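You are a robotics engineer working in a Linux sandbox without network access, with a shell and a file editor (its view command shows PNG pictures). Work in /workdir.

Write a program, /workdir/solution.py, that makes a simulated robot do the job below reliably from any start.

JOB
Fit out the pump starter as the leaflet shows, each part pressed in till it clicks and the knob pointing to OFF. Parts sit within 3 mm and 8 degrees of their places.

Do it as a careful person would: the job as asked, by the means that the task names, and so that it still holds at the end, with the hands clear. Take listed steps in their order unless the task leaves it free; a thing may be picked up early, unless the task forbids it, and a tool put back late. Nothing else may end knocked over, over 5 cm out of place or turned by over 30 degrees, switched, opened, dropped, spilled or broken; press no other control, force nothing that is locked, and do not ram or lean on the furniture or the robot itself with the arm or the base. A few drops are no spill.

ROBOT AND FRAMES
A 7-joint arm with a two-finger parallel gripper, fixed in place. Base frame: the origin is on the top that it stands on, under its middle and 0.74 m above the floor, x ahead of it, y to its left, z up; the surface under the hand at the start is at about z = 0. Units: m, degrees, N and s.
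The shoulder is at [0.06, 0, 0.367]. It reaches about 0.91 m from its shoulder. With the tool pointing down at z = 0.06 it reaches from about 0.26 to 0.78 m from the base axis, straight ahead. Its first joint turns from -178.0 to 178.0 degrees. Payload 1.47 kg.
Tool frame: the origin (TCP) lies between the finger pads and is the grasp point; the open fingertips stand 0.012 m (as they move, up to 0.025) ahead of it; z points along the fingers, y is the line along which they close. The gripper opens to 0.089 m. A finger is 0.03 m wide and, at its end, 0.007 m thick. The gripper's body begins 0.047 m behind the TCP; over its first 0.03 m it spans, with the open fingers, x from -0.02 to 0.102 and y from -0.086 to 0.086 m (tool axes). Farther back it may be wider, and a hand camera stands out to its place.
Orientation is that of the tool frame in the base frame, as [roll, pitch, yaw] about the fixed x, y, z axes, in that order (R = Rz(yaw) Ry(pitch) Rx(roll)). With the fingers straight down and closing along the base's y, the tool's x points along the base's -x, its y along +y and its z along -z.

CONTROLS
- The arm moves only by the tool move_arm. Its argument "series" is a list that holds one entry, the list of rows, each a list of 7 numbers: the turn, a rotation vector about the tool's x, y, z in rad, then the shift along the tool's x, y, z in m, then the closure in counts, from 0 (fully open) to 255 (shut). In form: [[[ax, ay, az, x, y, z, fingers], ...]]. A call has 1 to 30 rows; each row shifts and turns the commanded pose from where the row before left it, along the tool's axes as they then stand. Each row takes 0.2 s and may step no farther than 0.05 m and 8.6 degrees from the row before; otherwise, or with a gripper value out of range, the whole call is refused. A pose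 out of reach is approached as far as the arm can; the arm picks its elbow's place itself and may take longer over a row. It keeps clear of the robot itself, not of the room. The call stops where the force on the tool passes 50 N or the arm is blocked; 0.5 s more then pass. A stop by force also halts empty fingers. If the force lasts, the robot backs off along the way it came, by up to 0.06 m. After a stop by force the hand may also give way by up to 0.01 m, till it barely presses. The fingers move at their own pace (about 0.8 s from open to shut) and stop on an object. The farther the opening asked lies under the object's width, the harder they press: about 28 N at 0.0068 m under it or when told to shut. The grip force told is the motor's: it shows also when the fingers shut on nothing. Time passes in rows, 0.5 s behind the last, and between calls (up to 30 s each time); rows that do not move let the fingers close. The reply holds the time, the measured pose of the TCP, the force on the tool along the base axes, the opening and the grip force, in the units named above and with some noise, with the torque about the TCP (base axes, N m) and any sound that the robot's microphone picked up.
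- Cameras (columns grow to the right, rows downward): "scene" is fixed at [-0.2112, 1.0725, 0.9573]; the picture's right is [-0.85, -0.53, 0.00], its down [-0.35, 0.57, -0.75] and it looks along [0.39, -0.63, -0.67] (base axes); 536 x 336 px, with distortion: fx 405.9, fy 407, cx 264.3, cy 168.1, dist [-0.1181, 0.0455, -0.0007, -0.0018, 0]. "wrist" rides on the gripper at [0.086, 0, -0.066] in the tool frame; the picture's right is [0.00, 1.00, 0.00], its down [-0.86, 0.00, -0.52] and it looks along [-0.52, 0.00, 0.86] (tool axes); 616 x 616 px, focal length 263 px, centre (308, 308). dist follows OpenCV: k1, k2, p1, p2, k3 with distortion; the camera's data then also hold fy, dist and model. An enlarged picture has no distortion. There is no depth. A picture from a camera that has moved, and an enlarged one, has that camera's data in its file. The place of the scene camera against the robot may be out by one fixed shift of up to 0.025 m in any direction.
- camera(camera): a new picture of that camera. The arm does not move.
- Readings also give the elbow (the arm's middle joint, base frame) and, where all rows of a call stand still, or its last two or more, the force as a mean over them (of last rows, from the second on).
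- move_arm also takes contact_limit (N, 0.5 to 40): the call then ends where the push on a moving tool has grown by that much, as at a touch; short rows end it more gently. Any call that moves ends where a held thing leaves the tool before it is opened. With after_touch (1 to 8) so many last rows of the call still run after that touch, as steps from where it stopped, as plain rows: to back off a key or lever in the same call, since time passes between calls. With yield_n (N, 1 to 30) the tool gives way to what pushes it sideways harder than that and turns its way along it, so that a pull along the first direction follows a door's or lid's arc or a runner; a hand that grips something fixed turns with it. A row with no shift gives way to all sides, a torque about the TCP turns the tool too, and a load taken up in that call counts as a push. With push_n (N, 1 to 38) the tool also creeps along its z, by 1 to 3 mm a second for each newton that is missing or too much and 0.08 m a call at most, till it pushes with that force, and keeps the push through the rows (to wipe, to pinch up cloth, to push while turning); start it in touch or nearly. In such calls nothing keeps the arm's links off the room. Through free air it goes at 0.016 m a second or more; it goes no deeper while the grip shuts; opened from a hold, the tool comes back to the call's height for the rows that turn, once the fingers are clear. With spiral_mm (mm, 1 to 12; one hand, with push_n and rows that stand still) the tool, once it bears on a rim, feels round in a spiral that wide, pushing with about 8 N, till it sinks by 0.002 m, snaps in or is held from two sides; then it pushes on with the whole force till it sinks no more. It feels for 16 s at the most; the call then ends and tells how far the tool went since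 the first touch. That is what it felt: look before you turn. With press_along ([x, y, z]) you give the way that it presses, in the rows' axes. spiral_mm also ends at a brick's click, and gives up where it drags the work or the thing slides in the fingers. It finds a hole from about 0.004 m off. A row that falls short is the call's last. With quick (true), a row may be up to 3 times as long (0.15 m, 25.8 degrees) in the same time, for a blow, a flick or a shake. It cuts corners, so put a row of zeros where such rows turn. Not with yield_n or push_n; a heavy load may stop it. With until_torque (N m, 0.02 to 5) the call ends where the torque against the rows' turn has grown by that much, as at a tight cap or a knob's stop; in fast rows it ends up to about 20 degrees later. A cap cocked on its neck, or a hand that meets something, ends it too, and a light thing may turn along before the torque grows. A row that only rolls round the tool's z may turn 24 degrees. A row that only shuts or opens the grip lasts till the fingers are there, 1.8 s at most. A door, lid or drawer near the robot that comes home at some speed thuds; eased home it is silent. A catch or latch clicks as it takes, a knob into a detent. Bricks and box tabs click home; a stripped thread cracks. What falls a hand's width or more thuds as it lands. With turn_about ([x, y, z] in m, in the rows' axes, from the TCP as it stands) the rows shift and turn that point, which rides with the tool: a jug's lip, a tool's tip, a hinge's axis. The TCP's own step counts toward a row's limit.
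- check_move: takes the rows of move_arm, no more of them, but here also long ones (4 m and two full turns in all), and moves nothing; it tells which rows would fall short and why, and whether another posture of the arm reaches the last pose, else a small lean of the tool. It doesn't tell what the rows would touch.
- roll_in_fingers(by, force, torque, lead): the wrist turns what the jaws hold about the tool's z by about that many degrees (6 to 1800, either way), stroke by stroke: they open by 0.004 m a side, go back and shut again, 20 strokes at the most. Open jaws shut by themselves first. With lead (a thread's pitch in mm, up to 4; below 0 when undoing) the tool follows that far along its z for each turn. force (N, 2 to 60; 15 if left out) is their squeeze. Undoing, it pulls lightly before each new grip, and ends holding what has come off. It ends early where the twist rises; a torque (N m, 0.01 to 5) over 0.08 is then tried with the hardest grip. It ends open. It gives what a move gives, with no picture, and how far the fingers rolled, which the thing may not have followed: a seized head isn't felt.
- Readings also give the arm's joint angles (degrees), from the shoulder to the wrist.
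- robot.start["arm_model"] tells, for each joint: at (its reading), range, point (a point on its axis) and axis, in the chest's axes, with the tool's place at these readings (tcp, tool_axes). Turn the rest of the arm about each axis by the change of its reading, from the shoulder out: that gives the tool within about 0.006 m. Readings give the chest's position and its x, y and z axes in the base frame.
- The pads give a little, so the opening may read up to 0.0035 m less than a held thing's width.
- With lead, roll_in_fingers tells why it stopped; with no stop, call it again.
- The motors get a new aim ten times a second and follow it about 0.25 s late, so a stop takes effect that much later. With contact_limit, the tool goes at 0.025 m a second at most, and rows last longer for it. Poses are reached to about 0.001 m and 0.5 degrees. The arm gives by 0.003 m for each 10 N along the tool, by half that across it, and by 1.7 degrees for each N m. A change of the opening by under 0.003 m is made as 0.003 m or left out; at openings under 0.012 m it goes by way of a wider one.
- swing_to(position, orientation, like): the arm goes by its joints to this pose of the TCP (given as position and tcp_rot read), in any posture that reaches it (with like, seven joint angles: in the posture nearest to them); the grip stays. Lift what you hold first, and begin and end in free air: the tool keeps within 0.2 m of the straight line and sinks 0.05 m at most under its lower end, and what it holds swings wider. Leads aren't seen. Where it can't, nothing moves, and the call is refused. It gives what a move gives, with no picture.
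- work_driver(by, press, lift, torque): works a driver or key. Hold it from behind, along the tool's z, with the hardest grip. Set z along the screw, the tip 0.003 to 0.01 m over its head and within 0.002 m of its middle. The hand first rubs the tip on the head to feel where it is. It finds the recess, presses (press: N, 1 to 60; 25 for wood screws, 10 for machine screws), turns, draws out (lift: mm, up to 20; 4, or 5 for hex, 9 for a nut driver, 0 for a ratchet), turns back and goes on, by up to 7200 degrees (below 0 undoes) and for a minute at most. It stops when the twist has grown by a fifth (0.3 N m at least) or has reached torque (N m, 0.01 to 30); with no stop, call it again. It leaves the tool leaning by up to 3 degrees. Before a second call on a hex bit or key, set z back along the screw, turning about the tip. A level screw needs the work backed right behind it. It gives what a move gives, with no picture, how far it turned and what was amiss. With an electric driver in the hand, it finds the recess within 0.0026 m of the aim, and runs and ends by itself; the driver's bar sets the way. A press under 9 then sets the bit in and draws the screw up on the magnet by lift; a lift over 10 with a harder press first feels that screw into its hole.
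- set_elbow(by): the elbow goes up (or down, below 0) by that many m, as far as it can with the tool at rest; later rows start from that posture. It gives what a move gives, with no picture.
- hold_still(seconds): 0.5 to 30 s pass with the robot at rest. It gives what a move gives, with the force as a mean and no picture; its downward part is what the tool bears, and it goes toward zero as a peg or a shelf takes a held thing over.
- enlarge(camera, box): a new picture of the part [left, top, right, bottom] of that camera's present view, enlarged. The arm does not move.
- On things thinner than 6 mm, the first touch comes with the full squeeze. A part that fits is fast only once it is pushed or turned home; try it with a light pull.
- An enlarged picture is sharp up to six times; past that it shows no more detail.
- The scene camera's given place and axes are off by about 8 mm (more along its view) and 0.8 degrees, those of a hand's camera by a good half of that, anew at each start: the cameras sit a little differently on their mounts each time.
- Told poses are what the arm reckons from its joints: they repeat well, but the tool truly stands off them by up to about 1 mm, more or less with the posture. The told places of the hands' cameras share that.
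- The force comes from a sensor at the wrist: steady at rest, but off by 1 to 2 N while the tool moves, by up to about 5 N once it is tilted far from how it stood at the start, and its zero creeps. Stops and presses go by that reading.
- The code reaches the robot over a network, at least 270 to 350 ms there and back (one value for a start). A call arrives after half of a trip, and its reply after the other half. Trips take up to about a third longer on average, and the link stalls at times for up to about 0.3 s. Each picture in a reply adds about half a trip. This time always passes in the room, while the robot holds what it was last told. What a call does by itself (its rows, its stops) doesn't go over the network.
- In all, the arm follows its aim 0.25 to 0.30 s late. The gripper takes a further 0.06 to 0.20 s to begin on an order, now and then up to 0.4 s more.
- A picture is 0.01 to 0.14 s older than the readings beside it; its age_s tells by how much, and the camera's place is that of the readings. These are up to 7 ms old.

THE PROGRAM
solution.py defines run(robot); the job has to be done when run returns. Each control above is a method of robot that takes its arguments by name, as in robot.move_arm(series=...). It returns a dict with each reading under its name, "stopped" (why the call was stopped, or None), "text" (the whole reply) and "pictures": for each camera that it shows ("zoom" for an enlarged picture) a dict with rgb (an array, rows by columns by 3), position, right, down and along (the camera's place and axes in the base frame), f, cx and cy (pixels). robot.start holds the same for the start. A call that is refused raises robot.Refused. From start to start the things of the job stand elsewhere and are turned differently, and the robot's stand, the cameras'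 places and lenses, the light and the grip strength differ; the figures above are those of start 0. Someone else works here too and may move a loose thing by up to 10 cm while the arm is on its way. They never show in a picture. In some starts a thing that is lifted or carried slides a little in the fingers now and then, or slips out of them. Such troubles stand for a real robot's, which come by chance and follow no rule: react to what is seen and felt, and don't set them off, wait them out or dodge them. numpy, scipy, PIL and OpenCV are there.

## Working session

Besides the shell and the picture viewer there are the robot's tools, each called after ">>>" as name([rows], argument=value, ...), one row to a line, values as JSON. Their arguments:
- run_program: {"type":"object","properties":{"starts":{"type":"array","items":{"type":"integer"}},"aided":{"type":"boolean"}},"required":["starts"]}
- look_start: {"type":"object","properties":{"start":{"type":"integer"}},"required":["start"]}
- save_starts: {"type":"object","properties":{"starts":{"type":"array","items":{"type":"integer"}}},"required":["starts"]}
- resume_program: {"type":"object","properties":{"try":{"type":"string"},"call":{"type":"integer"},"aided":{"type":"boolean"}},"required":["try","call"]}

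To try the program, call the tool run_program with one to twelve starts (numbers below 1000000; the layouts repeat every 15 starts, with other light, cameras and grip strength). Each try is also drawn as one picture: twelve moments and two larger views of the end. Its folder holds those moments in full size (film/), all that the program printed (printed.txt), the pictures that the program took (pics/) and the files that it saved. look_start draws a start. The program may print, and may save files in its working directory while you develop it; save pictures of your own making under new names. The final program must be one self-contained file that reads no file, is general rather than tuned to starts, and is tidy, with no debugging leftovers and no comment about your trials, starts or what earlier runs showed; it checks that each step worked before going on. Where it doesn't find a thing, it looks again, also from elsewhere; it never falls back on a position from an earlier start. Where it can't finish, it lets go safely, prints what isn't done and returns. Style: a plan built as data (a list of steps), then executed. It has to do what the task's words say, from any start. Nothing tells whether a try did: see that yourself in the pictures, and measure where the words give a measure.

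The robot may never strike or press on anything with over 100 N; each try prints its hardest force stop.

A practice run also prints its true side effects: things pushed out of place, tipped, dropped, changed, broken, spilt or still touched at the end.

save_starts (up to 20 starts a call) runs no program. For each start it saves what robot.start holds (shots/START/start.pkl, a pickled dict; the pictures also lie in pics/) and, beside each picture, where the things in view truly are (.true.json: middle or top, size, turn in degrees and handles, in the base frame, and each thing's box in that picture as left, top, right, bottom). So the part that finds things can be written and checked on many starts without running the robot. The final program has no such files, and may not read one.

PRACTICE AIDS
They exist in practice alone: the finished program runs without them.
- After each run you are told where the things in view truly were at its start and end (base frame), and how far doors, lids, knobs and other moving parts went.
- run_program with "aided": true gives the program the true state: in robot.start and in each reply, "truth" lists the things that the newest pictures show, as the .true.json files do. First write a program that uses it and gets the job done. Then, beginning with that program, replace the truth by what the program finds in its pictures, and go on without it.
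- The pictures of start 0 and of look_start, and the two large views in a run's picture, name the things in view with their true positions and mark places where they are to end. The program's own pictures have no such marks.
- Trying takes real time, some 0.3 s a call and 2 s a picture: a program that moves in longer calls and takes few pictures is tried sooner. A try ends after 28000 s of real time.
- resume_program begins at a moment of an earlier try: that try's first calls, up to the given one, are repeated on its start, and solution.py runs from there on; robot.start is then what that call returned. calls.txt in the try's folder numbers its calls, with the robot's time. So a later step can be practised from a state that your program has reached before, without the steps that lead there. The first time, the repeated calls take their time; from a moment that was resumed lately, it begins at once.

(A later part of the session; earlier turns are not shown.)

```bash
cd /workdir; cat runs/015_start1/trace.txt | cut -c1-260
```

```text
offset [-0.29 -1.66 -0.35] [ 86.39  -0.01 -66.32] starter [ 420.18 -270.08   -0.  ] 179.99162419076015 missing []
== start capacitor call 60
 move #60 bench 55>-35 w36 skew0 c2.1 from [ 0.66 -0.27] to [ 0.52 -0.07]
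  confirm #68 a1.00 s0.99 [-0.36 0.38 0.05 0.11 -0.03 0.22]
  first #72 a1.00 s0.43 a0 1.00 w36.0 [-0.89 -0.20 0.32 -0.00 -0.01 0.00]
  hold #78 a0.97 s0.44 a0 0.97 w36.0 same
 move #83 SEAT 0>0 w36 skew0 c0.2 from [ 0.52 -0.07] to [ 0.5  -0.31]
  confirm #87 a0.99 s1.00 [0.40 0.53 -0.13 0.03 0.13 1.82]
  first #91 a0.88 s0.63 a0 0.88 w36.0 [0.32 0.01 -0.43 -0.20 -0.05 -0.60]
  hold #94 a0.99 s0.63 a0 0.99 w36.0 same
  hold #97 a0.97 s0.63 a0 0.97 w36.0 same
  starter #98 a0.85 s0.37 [-0.30 0.49 0.02 -0.01 -0.00 -0.08]
  press #101 from [0.24 -0.23 20.40 0.11 0.25 -0.01]
     18.1:0 14.4:0 12.8:2 11.4:5 9.4:4 6.6:4 5.7:8 4.9:12 4.4:14 3.9:17 0.3:13* -> CLICK [-0.06 -0.43 0.30 -0.09 -0.35 -0.01] F [-0.7 -0.2  3.6]
  inspect #116 a0.98 s0.61 [0.02 -0.20 0.01 0.00 -0.39 0.06]
== run capacitor call 116
 move #116 bench 0>-0 w50 skew0 c1.2 from [ 0.56 -0.21] to [ 0.52 -0.06]
  confirm #120 a1.00 s0.94 [0.15 0.09 0.04 -0.09 -0.01 0.02]
  first #124 a0.98 s0.62 a0 0.98 w50.0 [-0.58 -0.14 0.26 0.02 0.03 -0.35]
  hold #127 a0.99 s0.62 a0 0.99 w50.0 same
 move #132 bench 50>-40 w28 skew0 c1.6 from [ 0.52 -0.06] to [ 0.52 -0.08]
  confirm #139 a1.00 s0.99 [0.03 0.38 0.36 -0.13 -0.13 -0.57]
  first #143 a1.00 s0.58 a0 1.00 w27.7 [-0.55 0.03 -0.09 -0.21 0.06 0.15]
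  hold #149 a0.94 s0.58 a0 0.94 w27.7 same
 move #154 SEAT 0>0 w28 skew0 c0.2 from [ 0.52 -0.08] to [ 0.45 -0.31]
  confirm #158 a1.00 s1.00 [-0.09 0.35 0.12 -0.00 0.11 -3.16]
  first #162 a0.98 s0.60 a0 0.98 w28.1 [-0.44 0.12 0.56 -0.34 -0.04 1.34]
  hold #166 a0.97 s0.60 a0 0.97 w28.1 same
  hold #169 a0.91 s0.60 a0 0.91 w28.1 same
  starter #170 a0.87 s0.54 [0.06 0.11 -0.14 -0.03 -0.00 0.06]
  press #177 from [0.23 -0.22 18.67 0.09 -0.15 0.11]
     16.1:0 14.1:0 12.6:3 11.1:6 8.5:4 6.6:5 5.9:9 4.8:13 4.3:16 0.6:12* -> CLICK [-0.67 -0.02 0.57 -0.21 -0.46 0.11] F [ 0.4 -0.5  0.8]
  inspect #191 a0.95 s0.62 [0.15 0.05 0.45 -0.28 0.29 -0.07]
== relay call 191
 move #191 bench 55>-35 w29 skew0 c1.5 from [ 0.64 -0.03] to [ 0.61 -0.03]
  confirm #197 a1.00 s0.92 [-0.39 -0.37 -0.39 -0.00 -0.29 -0.16]
  first #201 a1.00 s0.69 a0 1.00 w29.9 [0.90 -0.03 -0.49 -0.54 -0.05 0.34]
  hold #207 a0.96 s0.71 a0 0.96 w29.9 same
 move #212 SEAT 0>0 w22 skew0 c0.3 from [ 0.61 -0.03] to [ 0.4  -0.31]
  confirm #217 a0.99 s1.00 [-0.48 1.06 -0.84 0.17 -0.04 -0.09]
  first #221 a1.00 s0.44 a0 1.00 w22.0 [-0.27 0.03 -1.21 -0.15 0.05 0.67]
  hold #225 a1.00 s0.44 a0 1.00 w22.0 same
  hold #228 a1.00 s0.44 a0 1.00 w22.0 same
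  starter #229 a0.99 s0.46 [-0.02 0.30 -0.31 0.02 -0.00 0.04]
  press #230 from [-0.18 -0.01 12.13 0.22 0.16 0.10]
     9.9:-0 9.4:3 8.6:6 8.3:6 7.6:7 7.4:7 6.4:10 5.7:14 4.9:17 4.3:21 3.9:25 -0.1:20* -> CLICK [-0.88 -0.11 -0.07 -0.27 -0.55 -0.50] F [ 0.1 -0.2  0.4]
  inspect #246 a1.00 s0.80 [-0.22 -0.01 -1.30 -0.38 -2.07 0.09]
== overload trip call 246
 move #246 bench 15>15 w32 skew12 c3.5 from [ 0.73 -0.45] to [ 0.52 -0.06]
  confirm #251 a1.00 s1.00 [-1.34 0.39 0.15 -0.15 -0.04 -0.47]
  first #255 a1.00 s0.84 a0 1.00 w34.9 [0.85 -1.19 -0.81 11.63 0.05 2.70]
  hold #259 a1.00 s0.83 a0 1.00 w34.6 same
  hold #261 a1.00 s0.83 a0 1.00 w34.6 same
 move #266 bench 55>-35 w32 skew0 c1.9 from [ 0.53 -0.06] to [ 0.53 -0.08]
  confirm #270 a1.00 s0.98 [0.52 0.42 -0.31 0.03 -0.04 0.29]
  first #274 a1.00 s0.73 a0 1.00 w32.0 [0.40 -0.05 -0.36 -0.12 -0.21 0.22]
  hold #280 a0.99 s0.73 a0 0.99 w32.0 same
 move #285 SEAT 0>-0 w26 skew0 c0.5 from [ 0.53 -0.08] to [ 0.34 -0.31]
  confirm #290 a1.00 s1.00 [-0.33 0.32 -0.65 -0.14 -0.05 -0.09]
  first #294 a0.99 s0.52 a0 0.99 w25.9 [0.82 -0.19 -0.03 -0.25 0.01 0.15]
  hold #300 a1.00 s0.51 a0 1.00 w25.9 same
  hold #303 a1.00 s0.51 a0 1.00 w25.9 same
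  starter #304 a0.87 s0.38 [-0.16 -0.24 0.05 -0.02 -0.01 -0.02]
  press #305 from [-0.01 -0.11 12.68 0.27 0.02 -0.43]
     10.5:0 7.8:0 5.7:0 2.6:0 1.1:0 1.0:5 0.6:12 0.5:16 -0.5:20* -> CLICK [0.69 -0.21 -0.52 -0.03 -0.08 -0.33] F [ 0.3 -0.5  0.7]
  inspect #318 a1.00 s0.82 [0.44 0.14 -0.68 0.07 0.26 -0.17]
== first fuse call 318
 move #318 SEAT -0>-0 w14 skew0 c0.8 from [ 0.6  -0.14] to [ 0.51 -0.24]
  confirm #324 a0.99 s1.00 [-0.29 0.13 0.01 -0.15 -0.16 -0.11]
  first #328 a0.96 s0.55 a0 0.96 w14.0 [0.43 -0.14 -0.78 0.01 -0.17 0.09]
  hold #331 a0.96 s0.55 a0 0.96 w14.0 same
  hold #334 a0.96 s0.49 a0 0.96 w14.0 same
  starter #335 a0.83 s0.28 [0.18 -0.20 0.00 0.00 -0.01 -0.03]
  press #336 from [0.26 -0.04 12.26 -0.13 -0.30 0.15]
     10.4:-0 9.2:3 8.3:6 8.2:4 7.8:8 -> none [-0.04 0.16 7.76 -0.24 -0.10 -0.15] F [-0.1 -0.3  0.4]
  inspect #345 a1.00 s0.98 [-0.02 -0.24 7.61 -0.23 -0.08 -0.04]
  press #353 from [0.02 0.09 14.39 0.20 0.00 -0.19]
     11.6:0 9.5:0 7.3:2 7.1:7 6.8:9 4.5:8 2.5:11* -> CLICK [0.12 0.19 2.79 -0.00 -0.10 -0.39] F [-0.4  0.4  1.2]
  inspect #364 a0.99 s0.75 [-0.05 -0.12 2.58 -0.03 -0.06 -0.02]
  press #368 from [-0.08 -0.01 14.09 -0.10 0.10 -0.19]
     11.9:0 9.2:0 6.5:0 4.0:0 2.8:1 2.5:9(4) 2.5:11 2.4:15 2.4:20 2.3:23 2.3:28 2.3:30 2.3:36 2.3:38 2.3:42 2.3:44 2.3:43 2.3:45 -> none [-0.98 -0.21 2.79 -0.50 -1.40 0.01] F [-1.4 -0.6  3.1]
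  inspect #390 a0.99 s0.76 [0.00 -0.13 2.49 0.04 -0.04 -0.01]
== second fuse call 390
 move #390 SEAT 12>12 w14 skew0 c0.7 from [ 0.76 -0.24] to [ 0.48 -0.24]
  confirm #394 a0.97 s1.00 [-0.37 0.15 -0.13 -0.01 -0.32 -0.03]
  first #398 a0.97 s0.52 a0 0.97 w14.0 [-0.35 -0.14 -1.00 0.00 -0.22 -0.01]
  hold #404 a0.93 s0.51 a0 0.93 w14.0 same
  hold #407 a0.97 s0.51 a0 0.97 w14.0 same
  starter #408 a0.98 s0.44 [0.05 0.21 -0.21 0.00 -0.02 -0.14]
  press #411 from [-0.13 -0.33 12.61 -0.32 -0.17 0.02]
     9.9:1 9.5:4 9.1:6 9.1:5 8.3:8 -> none [-0.53 -0.03 8.31 0.08 -0.26 0.10] F [-0.8  0.6  0.4]
  inspect #420 a0.99 s1.00 [-0.02 0.06 8.02 0.33 0.08 -0.06]
  press #424 from [0.12 0.19 13.90 -0.10 0.10 -0.19]
     11.7:0 8.6:0 8.0:3 7.8:8 6.9:10 6.8:15 4.7:14 2.4:16* -> CLICK [0.82 -0.41 2.70 -0.10 -0.40 -0.29] F [-1.6  0.5  3.5]
  inspect #436 a0.92 s0.76 [-0.06 0.08 3.08 0.09 0.03 -0.02]
  press #444 from [0.02 0.09 13.50 -0.10 0.30 -0.29]
     11.7:0 9.0:0 6.5:0 4.1:-0 3.0:3 2.8:9(4) 2.7:12 2.6:18 2.6:20 2.5:24(4) 2.5:29 2.5:33(4) 2.1:37 2.1:41(4) 2.1:43 2.1:45 -> none [-0.88 -0.31 2.80 -0.11 -1.50 -0.19] F [-0.3 -0.1  0.5]
  inspect #464 a0.95 s0.83 [-0.13 0.12 3.09 0.28 0.00 -0.02]
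  press #468 from [-0.08 -0.21 13.90 -0.40 0.10 0.01]
     12.2:0 9.0:0 6.7:0 4.1:0 2.7:2 2.5:8 2.4:14(4) 2.3:16 2.2:22(4) 2.2:25 2.2:30 2.2:33 2.1:39(5) 2.1:41 2.1:42 2.1:44 2.1:46 -> none [-0.58 -0.11 2.60 -0.30 -1.40 -0.09] F [-1.4 -0.8  2. ]
  inspect #489 a0.96 s0.76 [-0.05 -0.05 3.52 0.28 -0.01 -0.04]
  press #493 from [-0.08 -0.01 14.00 -0.20 -0.10 0.11]
     12.2:0 9.8:0 6.3:0 4.0:0 2.8:2 2.7:8 2.5:13 2.5:17 2.4:22 2.4:25 2.4:28 2.4:33 2.3:36 2.3:42(5) 2.2:42 2.2:43 2.2:44 -> none [-0.18 -0.61 2.90 -0.40 -1.80 0.01] F [-0.4  0.7  1.6]
  inspect #514 a0.96 s0.76 [0.04 0.14 3.10 0.30 0.01 -0.05]
  press #520 from [0.22 -0.11 13.90 -0.00 0.40 -0.09]
     11.4:0 8.8:0 6.7:0 4.5:0 2.6:4 2.4:7 2.3:13(4) 2.3:16 2.2:21 2.2:24 2.1:30(4) 2.1:33(4) 2.1:38 2.2:41 2.2:42 2.1:45 -> none [-0.38 0.19 2.70 -0.30 -1.20 -0.09] F [-0.1  0.1  1.3]
  inspect #540 a0.96 s0.79 [-0.11 0.08 3.45 0.37 0.04 0.04]
  press #546 from [0.12 0.29 14.00 0.10 0.20 -0.19]
     11.6:0 9.5:0 6.0:-0 4.2:0 2.6:4 2.5:8 2.4:13(5) 2.3:16 2.3:22(4) 2.2:24 2.2:30 2.2:34(5) 2.1:38 2.1:40 2.1:44(4) 2.1:42 2.1:46 -> none [-1.18 0.99 2.80 -0.31 -1.70 -0.09] F [-0.5  0.4  1.1]
  inspect #567 a0.95 s0.76 [0.01 0.03 3.24 0.23 0.01 -0.01]
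  press #575 from [-0.18 0.29 13.80 0.10 0.00 0.01]
     11.9:0 9.4:0 7.0:0 3.7:-0 2.5:2 2.3:7 2.2:13(4) 2.1:15 2.1:20(4) 2.0:25(4) 2.0:27 2.0:33(5) 2.0:36(4) 2.0:40 2.3:43 2.3:43 2.2:46 -> none [-0.68 0.89 2.90 -0.50 -1.60 0.02] F [-0.7 -0.2  1.2]
  inspect #596 a0.96 s0.76 [-0.05 -0.02 3.44 0.51 -0.03 0.01]
== blue link plug call 596
 move #596 bench -0>0 w28 skew0 c1.5 from [ 0.57 -0.38] to [ 0.51 -0.07]
  confirm #601 a1.00 s1.00 [-0.11 0.23 -0.08 0.17 -0.08 -0.12]
  first #605 a1.00 s0.56 a0 1.00 w28.1 [-0.74 -0.14 -0.29 -0.10 -0.01 0.19]
  hold #609 a1.00 s0.56 a0 1.00 w28.1 same
 move #614 bench -30>60 w30 skew0 c1.4 from [ 0.51 -0.07] to [ 0.52 -0.08]
  confirm #618 a1.00 s1.00 [-0.30 0.91 -0.72 -0.09 -0.01 0.66]
  first #622 a1.00 s0.60 a0 1.00 w29.9 [0.29 -0.21 -0.13 0.20 -0.11 0.30]
  hold #628 a1.00 s0.60 a0 1.00 w29.9 same
 move #633 SEAT 0>-0 w30 skew0 c1.2 from [ 0.52 -0.08] to [ 0.37 -0.24]
  confirm #638 a1.00 s1.00 [-0.27 0.45 -0.63 0.06 -0.03 -0.17]
  first #642 a1.00 s0.62 a0 1.00 w29.9 [-0.43 -0.15 -0.65 -0.02 -0.08 0.28]
  hold #645 a0.99 s0.62 a0 0.99 w29.9 same
  hold #648 a1.00 s0.46 a0 1.00 w29.9 same
  starter #649 a0.91 s0.42 [-0.11 -0.07 -0.16 -0.01 -0.04 0.00]
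  press #654 from [-0.06 -0.12 12.56 0.23 -0.14 -0.07]
     10.4:0 7.9:0 4.8:-0 2.7:-0 1.1:2 1.0:7 0.9:16(5) 0.9:19 0.8:26(4) 0.8:29 -0.3:33* -> CLICK [0.24 -0.02 -0.34 -0.47 -0.84 -0.18] F [0.3 0.  0.7]
  inspect #669 a1.00 s0.56 [0.17 -0.11 -0.50 0.04 0.66 0.23]
== yellow link plug call 669
 move #669 bench 55>-35 w30 skew0 c2.0 from [ 0.65 -0.22] to [ 0.53 -0.08]
  confirm #675 a1.00 s0.85 [-0.13 0.19 0.10 0.04 0.08 0.10]
  first #679 a1.00 s0.64 a0 1.00 w29.9 [-0.60 -0.12 -0.44 0.01 -0.03 -0.02]
  hold #685 a1.00 s0.64 a0 1.00 w29.9 same
 move #690 SEAT 0>-0 w14 skew0 c0.3 from [ 0.53 -0.08] to [ 0.4  -0.24]
  confirm #694 a0.96 s1.00 [-0.21 0.01 -0.07 0.19 0.19 0.19]
  first #698 a1.00 s0.36 a0 1.00 w14.0 [-0.08 -0.07 0.14 -0.02 -0.04 0.06]
  hold #702 a1.00 s0.37 a0 1.00 w14.0 same
  hold #705 a1.00 s0.37 a0 1.00 w14.0 same
  starter #706 a0.94 s0.46 [-0.08 -0.18 -0.00 0.02 -0.01 -0.05]
  press #709 from [0.06 0.00 12.76 0.02 0.03 0.20]
     10.2:-0 8.0:0 5.2:-0 3.2:0 1.2:2 1.1:8 1.0:14 -0.0:17* -> CLICK [-0.14 0.20 -0.04 0.02 -0.17 0.10] F [ 0.7 -0.7  0.4]
  inspect #721 a0.84 s0.76 [-0.02 0.03 -0.06 -0.64 0.81 0.91]
== red link plug call 721
 move #721 bench -30>60 w30 skew0 c3.1 from [ 0.48 -0.16] to [ 0.52 -0.08]
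  confirm #729 a1.00 s1.00 [0.42 -0.23 -0.66 -0.00 -0.04 -0.23]
  first #733 a0.96 s0.61 a0 0.96 w29.9 [-0.63 -0.09 0.02 -0.17 -0.13 -0.02]
  hold #741 a1.00 s0.60 a0 1.00 w29.9 same
 move #746 SEAT 0>0 w14 skew0 c0.5 from [ 0.52 -0.08] to [ 0.44 -0.24]
  confirm #752 a0.98 s1.00 [-0.02 0.61 -0.33 0.22 0.31 -0.17]
  first #756 a0.99 s0.35 a0 0.99 w14.0 [-1.28 -0.06 -0.75 -0.01 -0.06 0.29]
  hold #760 a1.00 s0.35 a0 1.00 w14.0 same
  hold #763 a1.00 s0.35 a0 1.00 w14.0 same
  starter #764 a0.87 s0.46 [-0.20 -0.47 0.02 0.01 -0.01 -0.04]
  press #765 from [-0.16 0.33 12.52 -0.08 0.00 0.26]
     10.7:0 8.5:0 5.0:-0 2.8:0 1.1:2 1.0:8 1.0:12 0.9:18(5) 0.9:20 0.8:27(5) -0.4:27* -> CLICK [-0.26 0.43 -0.38 -0.37 -0.50 -0.04] F [0.  0.4 0.6]
  inspect #780 a0.97 s0.75 [-0.10 0.02 -0.01 0.16 -0.04 0.66]
== cover call 780
 move #780 SEAT 0>0 w15 skew0 c0.3 from [ 0.13 -0.33] to [ 0.42 -0.27]
   #784 POSTURE [-78.  -2.   0. 155.  -0.  26. -58.] [-64.3, -1.7, -14.1, 155.6, -1.2, 25.8, -56.8]
  confirm #785 a0.98 s0.69 [-0.03 -0.30 -0.14 0.12 -0.08 0.02]
  first #789 a0.98 s0.52 a0 0.98 w15.8 [-0.24 0.27 -0.97 -0.16 -0.01 0.02]
  hold #793 a0.98 s0.52 a0 0.98 w15.8 same
  hold #796 a0.99 s0.52 a0 0.99 w15.8 same
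  starter #797 a0.68 s0.45 [0.14 -0.20 0.04 -0.00 -0.01 0.05]
  press #802 from [0.28 -0.03 9.33 -0.17 0.12 -0.06]
     7.2:-0 4.2:0 2.2:0 0.8:3 0.8:10 0.7:12 0.7:19(5) 0.7:22 0.6:26 0.5:30 -0.3:35(5)* -> CLICK [-0.22 0.37 -0.27 -0.27 -0.48 -0.06] F [ 1.1 -1.1  1.4]
  inspect #817 a0.97 s0.83 [0.41 0.06 -0.08 0.13 -0.06 0.03]
== knob call 817
 move #817 SEAT 0>-0 w26 skew0 c3.4 from [ 0.31 -0.17] to [ 0.33 -0.24]
  confirm #823 a0.92 s1.00 [-0.19 -0.06 -0.30 0.23 0.11 -0.16]
  first #827 a0.84 s0.72 a0 0.84 w25.6 [0.38 -0.14 -0.58 -0.09 -0.12 6.99]
  hold #835 a0.85 s0.72 a0 0.83 w25.6 same
  hold #838 a0.87 s0.72 a0 0.84 w25.6 same
  starter #839 a0.77 s0.46 [0.00 0.11 -0.14 0.03 -0.02 -0.01]
  press #842 from [0.36 0.02 10.95 0.04 -0.28 -0.07]
     8.5:0 5.4:0 3.1:0 1.1:0 0.8:9 0.8:13 0.7:16 0.5:23 -1.0:24 -2.7:24 -3.7:31* -> CLICK [0.16 0.22 -3.75 -0.10 -0.31 0.03] F [ 0.6 -0.3  0.7]
  inspect #857 a0.91 s1.00 [-0.02 0.19 -0.55 -0.71 0.50 -0.82]
```

```bash
cd /workdir; ls runs/015_start1 | head -20; ls runs/015_start1/film; ls runs/015_start1/pics | tail -4; cat dev/ed.py; cat dev/L.py | head -60; cat dev/t14.py
```

```text
calls.txt
check.pkl
film
film.png
first.pkl
fits.pkl
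pics
printed.txt
solution.py
trace.txt
00_0s.png
01_47s.png
02_83s.png
03_137s.png
04_192s.png
05_300s.png
06_415s.png
07_598s.png
08_700s.png
09_863s.png
10_1008s.png
11_1184s.png
900_zoom.json
900_zoom.png
919_zoom.json
919_zoom.png
def sub(f,a,b):
    f='/workdir/src/'+f if '/' not in f else f
    s=open(f).read(); assert s.count(a)==1,(f,a[:60],s.count(a)); open(f,'w').write(s.replace(a,b))
def between(f,a,b,new):
    f='/workdir/src/'+f if '/' not in f else f
    s=open(f).read(); i=s.index(a); j=s.index(b,i+1) if b else len(s); open(f,'w').write(s[:i]+new+s[j:])
import glob,json,pickle,sys,time
from PIL import Image
for _f in sorted(glob.glob('/workdir/src/[a-z]_*.py')): exec(compile(open(_f).read(),_f,'exec'))
np.set_printoptions(precision=2,suppress=True,linewidth=170)
def loadpic(f):
    j=json.load(open(f[:-4]+'.json')); j['rgb']=np.array(Image.open(f).convert('RGB')); return j
def overlay(view,items,img=None,col=(0,255,255),up=1):
    img=cv2.resize(view.rgb,None,fx=up,fy=up,interpolation=cv2.INTER_CUBIC) if img is None else img
    for shape,frame in items:
        sc=view.scale_at(carry(frame,shape.middle))
        pts,_=shape.contour(carry(inverse(frame),view.eye),3/sc/up)
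        w=carry(frame,pts); w=w[~view.screened(w)]
        for u,v in (view.project(w)+0.5)*up-0.5:
            if 0<=u<img.shape[1]-1 and 0<=v<img.shape[0]-1: img[int(round(v)),int(round(u))]=col
    return img
def sheet(ims,cols,out='/tmp/a.png',size=None):
    if size: ims=[cv2.resize(i,(size,size*i.shape[0]//i.shape[1]),interpolation=cv2.INTER_AREA) for i in ims]
    h=max(i.shape[0] for i in ims);w=max(i.shape[1] for i in ims)
    W=np.zeros((h*((len(ims)+cols-1)//cols),w*cols,3),np.uint8)
    for k,i in enumerate(ims): W[k//cols*h:k//cols*h+i.shape[0],k%cols*w:k%cols*w+i.shape[1]]=i
    Image.fromarray(W).save(out)
def fit_dims(make,p0,views,frames,leeway=None,reaches=(2,1.2,0.7,0.5),sig=3.0):
    """offline: fit shape parameters (mm); frames: one per group of views"""
    p=np.array(p0,float);frames=list(frames)
    for reach in np.array(reaches)*MM:
      for rep in range(2):
        S=make(p)
        if leeway is not None: frames=[fit_edges(S,f,vs,leeway,[reach/MM]).frame for f,vs in zip(frames,views)]
        Sd=[make(p+0.02*e) for e in np.eye(len(p))]
        rows=[];rhs=[]
        for g,(f,vs) in enumerate(zip(frames,views)):
          for v in vs:
            m=EdgeMatch(v,S,f,reach)
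            if len(m.points)<5: continue
            ways,trust=m.misses(f,reach*0.4);eye=carry(inverse(f),v.eye)
            def segs(S): return np.concatenate([s.outline(eye) for s in S.solids if s.outlined]+[e for e,fa in S.lines])
            def sd(S):
                E=v.project(carry(f,segs(S)));a=E[:,0];d=E[:,1]-E[:,0];q=m.pixels[:,None]-a
                t=np.clip((q*d).sum(2)/np.maximum((d*d).sum(1),1e-9),0,1);r=q-t[...,None]*d
                k=(r*r).sum(2).argmin(1);return -(r[np.arange(len(k)),k]*m.normals).sum(1)/m.scale
            J=np.array([sd(s)/0.02 for s in Sd]).T
            JP=np.zeros((len(J),6*len(frames)))
            if leeway is not None: JP[:,6*g:6*g+6]=m.slopes(f)[0]*leeway
            w=np.sqrt(trust)/EDGE_NOISE;rows.append(np.c_[J,JP]*w[:,None]);rhs.append(ways*w)
        A=np.vstack(rows);b=np.concatenate(rhs);n=A.shape[1]
        pr=np.r_[np.ones(len(p))/np.array(sig)**2,np.ones(n-len(p))]
        N=A.T@A+np.diag(pr)
        x=np.linalg.solve(N,A.T@b+pr*np.r_[np.array(p0)-p,np.zeros(n-len(p))]);p+=x[:len(p)]
        if leeway is not None: frames=[nudged(f,x[len(p)+6*g:len(p)+6*g+6]*leeway) for g,f in enumerate(frames)]
    return p,frames,np.sqrt(np.diag(np.linalg.inv(N)))[:len(p)]
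def undistorted(p):
    K=np.array([[p['f'],0,p['cx']-.5],[0,p.get('fy',p['f']),p['cy']-.5],[0,0,1]]);K2=K.copy();K2[1,1]=p['f']
    q=dict(p);q['rgb']=cv2.undistort(p['rgb'],K,np.array(p['dist'],float),None,K2);return q
def start(i): return pickle.load(open(f'/workdir/shots/{i}/start.pkl','rb'))
def truth(i):
    d={}
    for c in ('scene','wrist'):
        for t in json.load(open(f'/workdir/shots/{i}/pics/000_{c}.true.json'))['things']: d[(t['name'],tuple(t['centre']))]=t
    return list(d.values())
from t9 import *
class R: pass
def fitter(run):
    st=state(run);r=R();r.start=start(int(run.split('start')[1])%15);s=Fitter(r)
    s.starter,s.leaflet,s.bench=st['starter'],st['leaflet'],st['bench'];s.chart.bare,s.chart.taken=st['bare'],st['taken'];s.chart.explain(Shape([block((200,100),(0,1))]),s.starter)
    for p,F in zip(s.parts,st['frames']): p.frame=F
    s.hand.posture=st['posture'];return s
def lean(T): return '%.0f'%math.degrees(math.asin(np.clip(T[2,0],-1,1)))
if __name__=='__main__':
  for run in sys.argv[1:]:
    s=fitter(run);print(run)
    for p in s.parts:
        if p.frame is None: continue
        out=[];t0=time.time()
        for k in range(4):
            try:
                m=Planner(s.navigator(p),s.hand.posture,p.kind,p.frame,s.starter@p.seat).next_move()
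                r1=s.navigator().route(s.hand.posture,m.grip.pick.posture,hand_balls(m.grip.pick.opening))
                r2=s.navigator(p).route(m.grip.pick.posture,m.place.posture,np.vstack([hand_balls(m.grip.width),load_balls(p.kind.shape,m.grip.hold)]))
            except Setback as e: out.append('FAIL '+str(e));break
            out.append(f"{lean(m.grip.pick.tool)}>{lean(m.place.tool)} w{m.grip.width*1e3:.0f} k{gap_between(m.grip.pick.tool@m.grip.hold,m.grip.source)[1]:.0f} c{m.cost:.1f} r{len(r1)}{len(r2)} d{np.linalg.norm((m.target-m.grip.source)[:2,3]):.2f}")
            p.frame=m.target;s.hand.posture=m.place.posture
            if m.to_seat: p.fitted=True;break
        print('  ',p.name[:10].ljust(10),' | '.join(out),'t%.1f'%(time.time()-t0))
```

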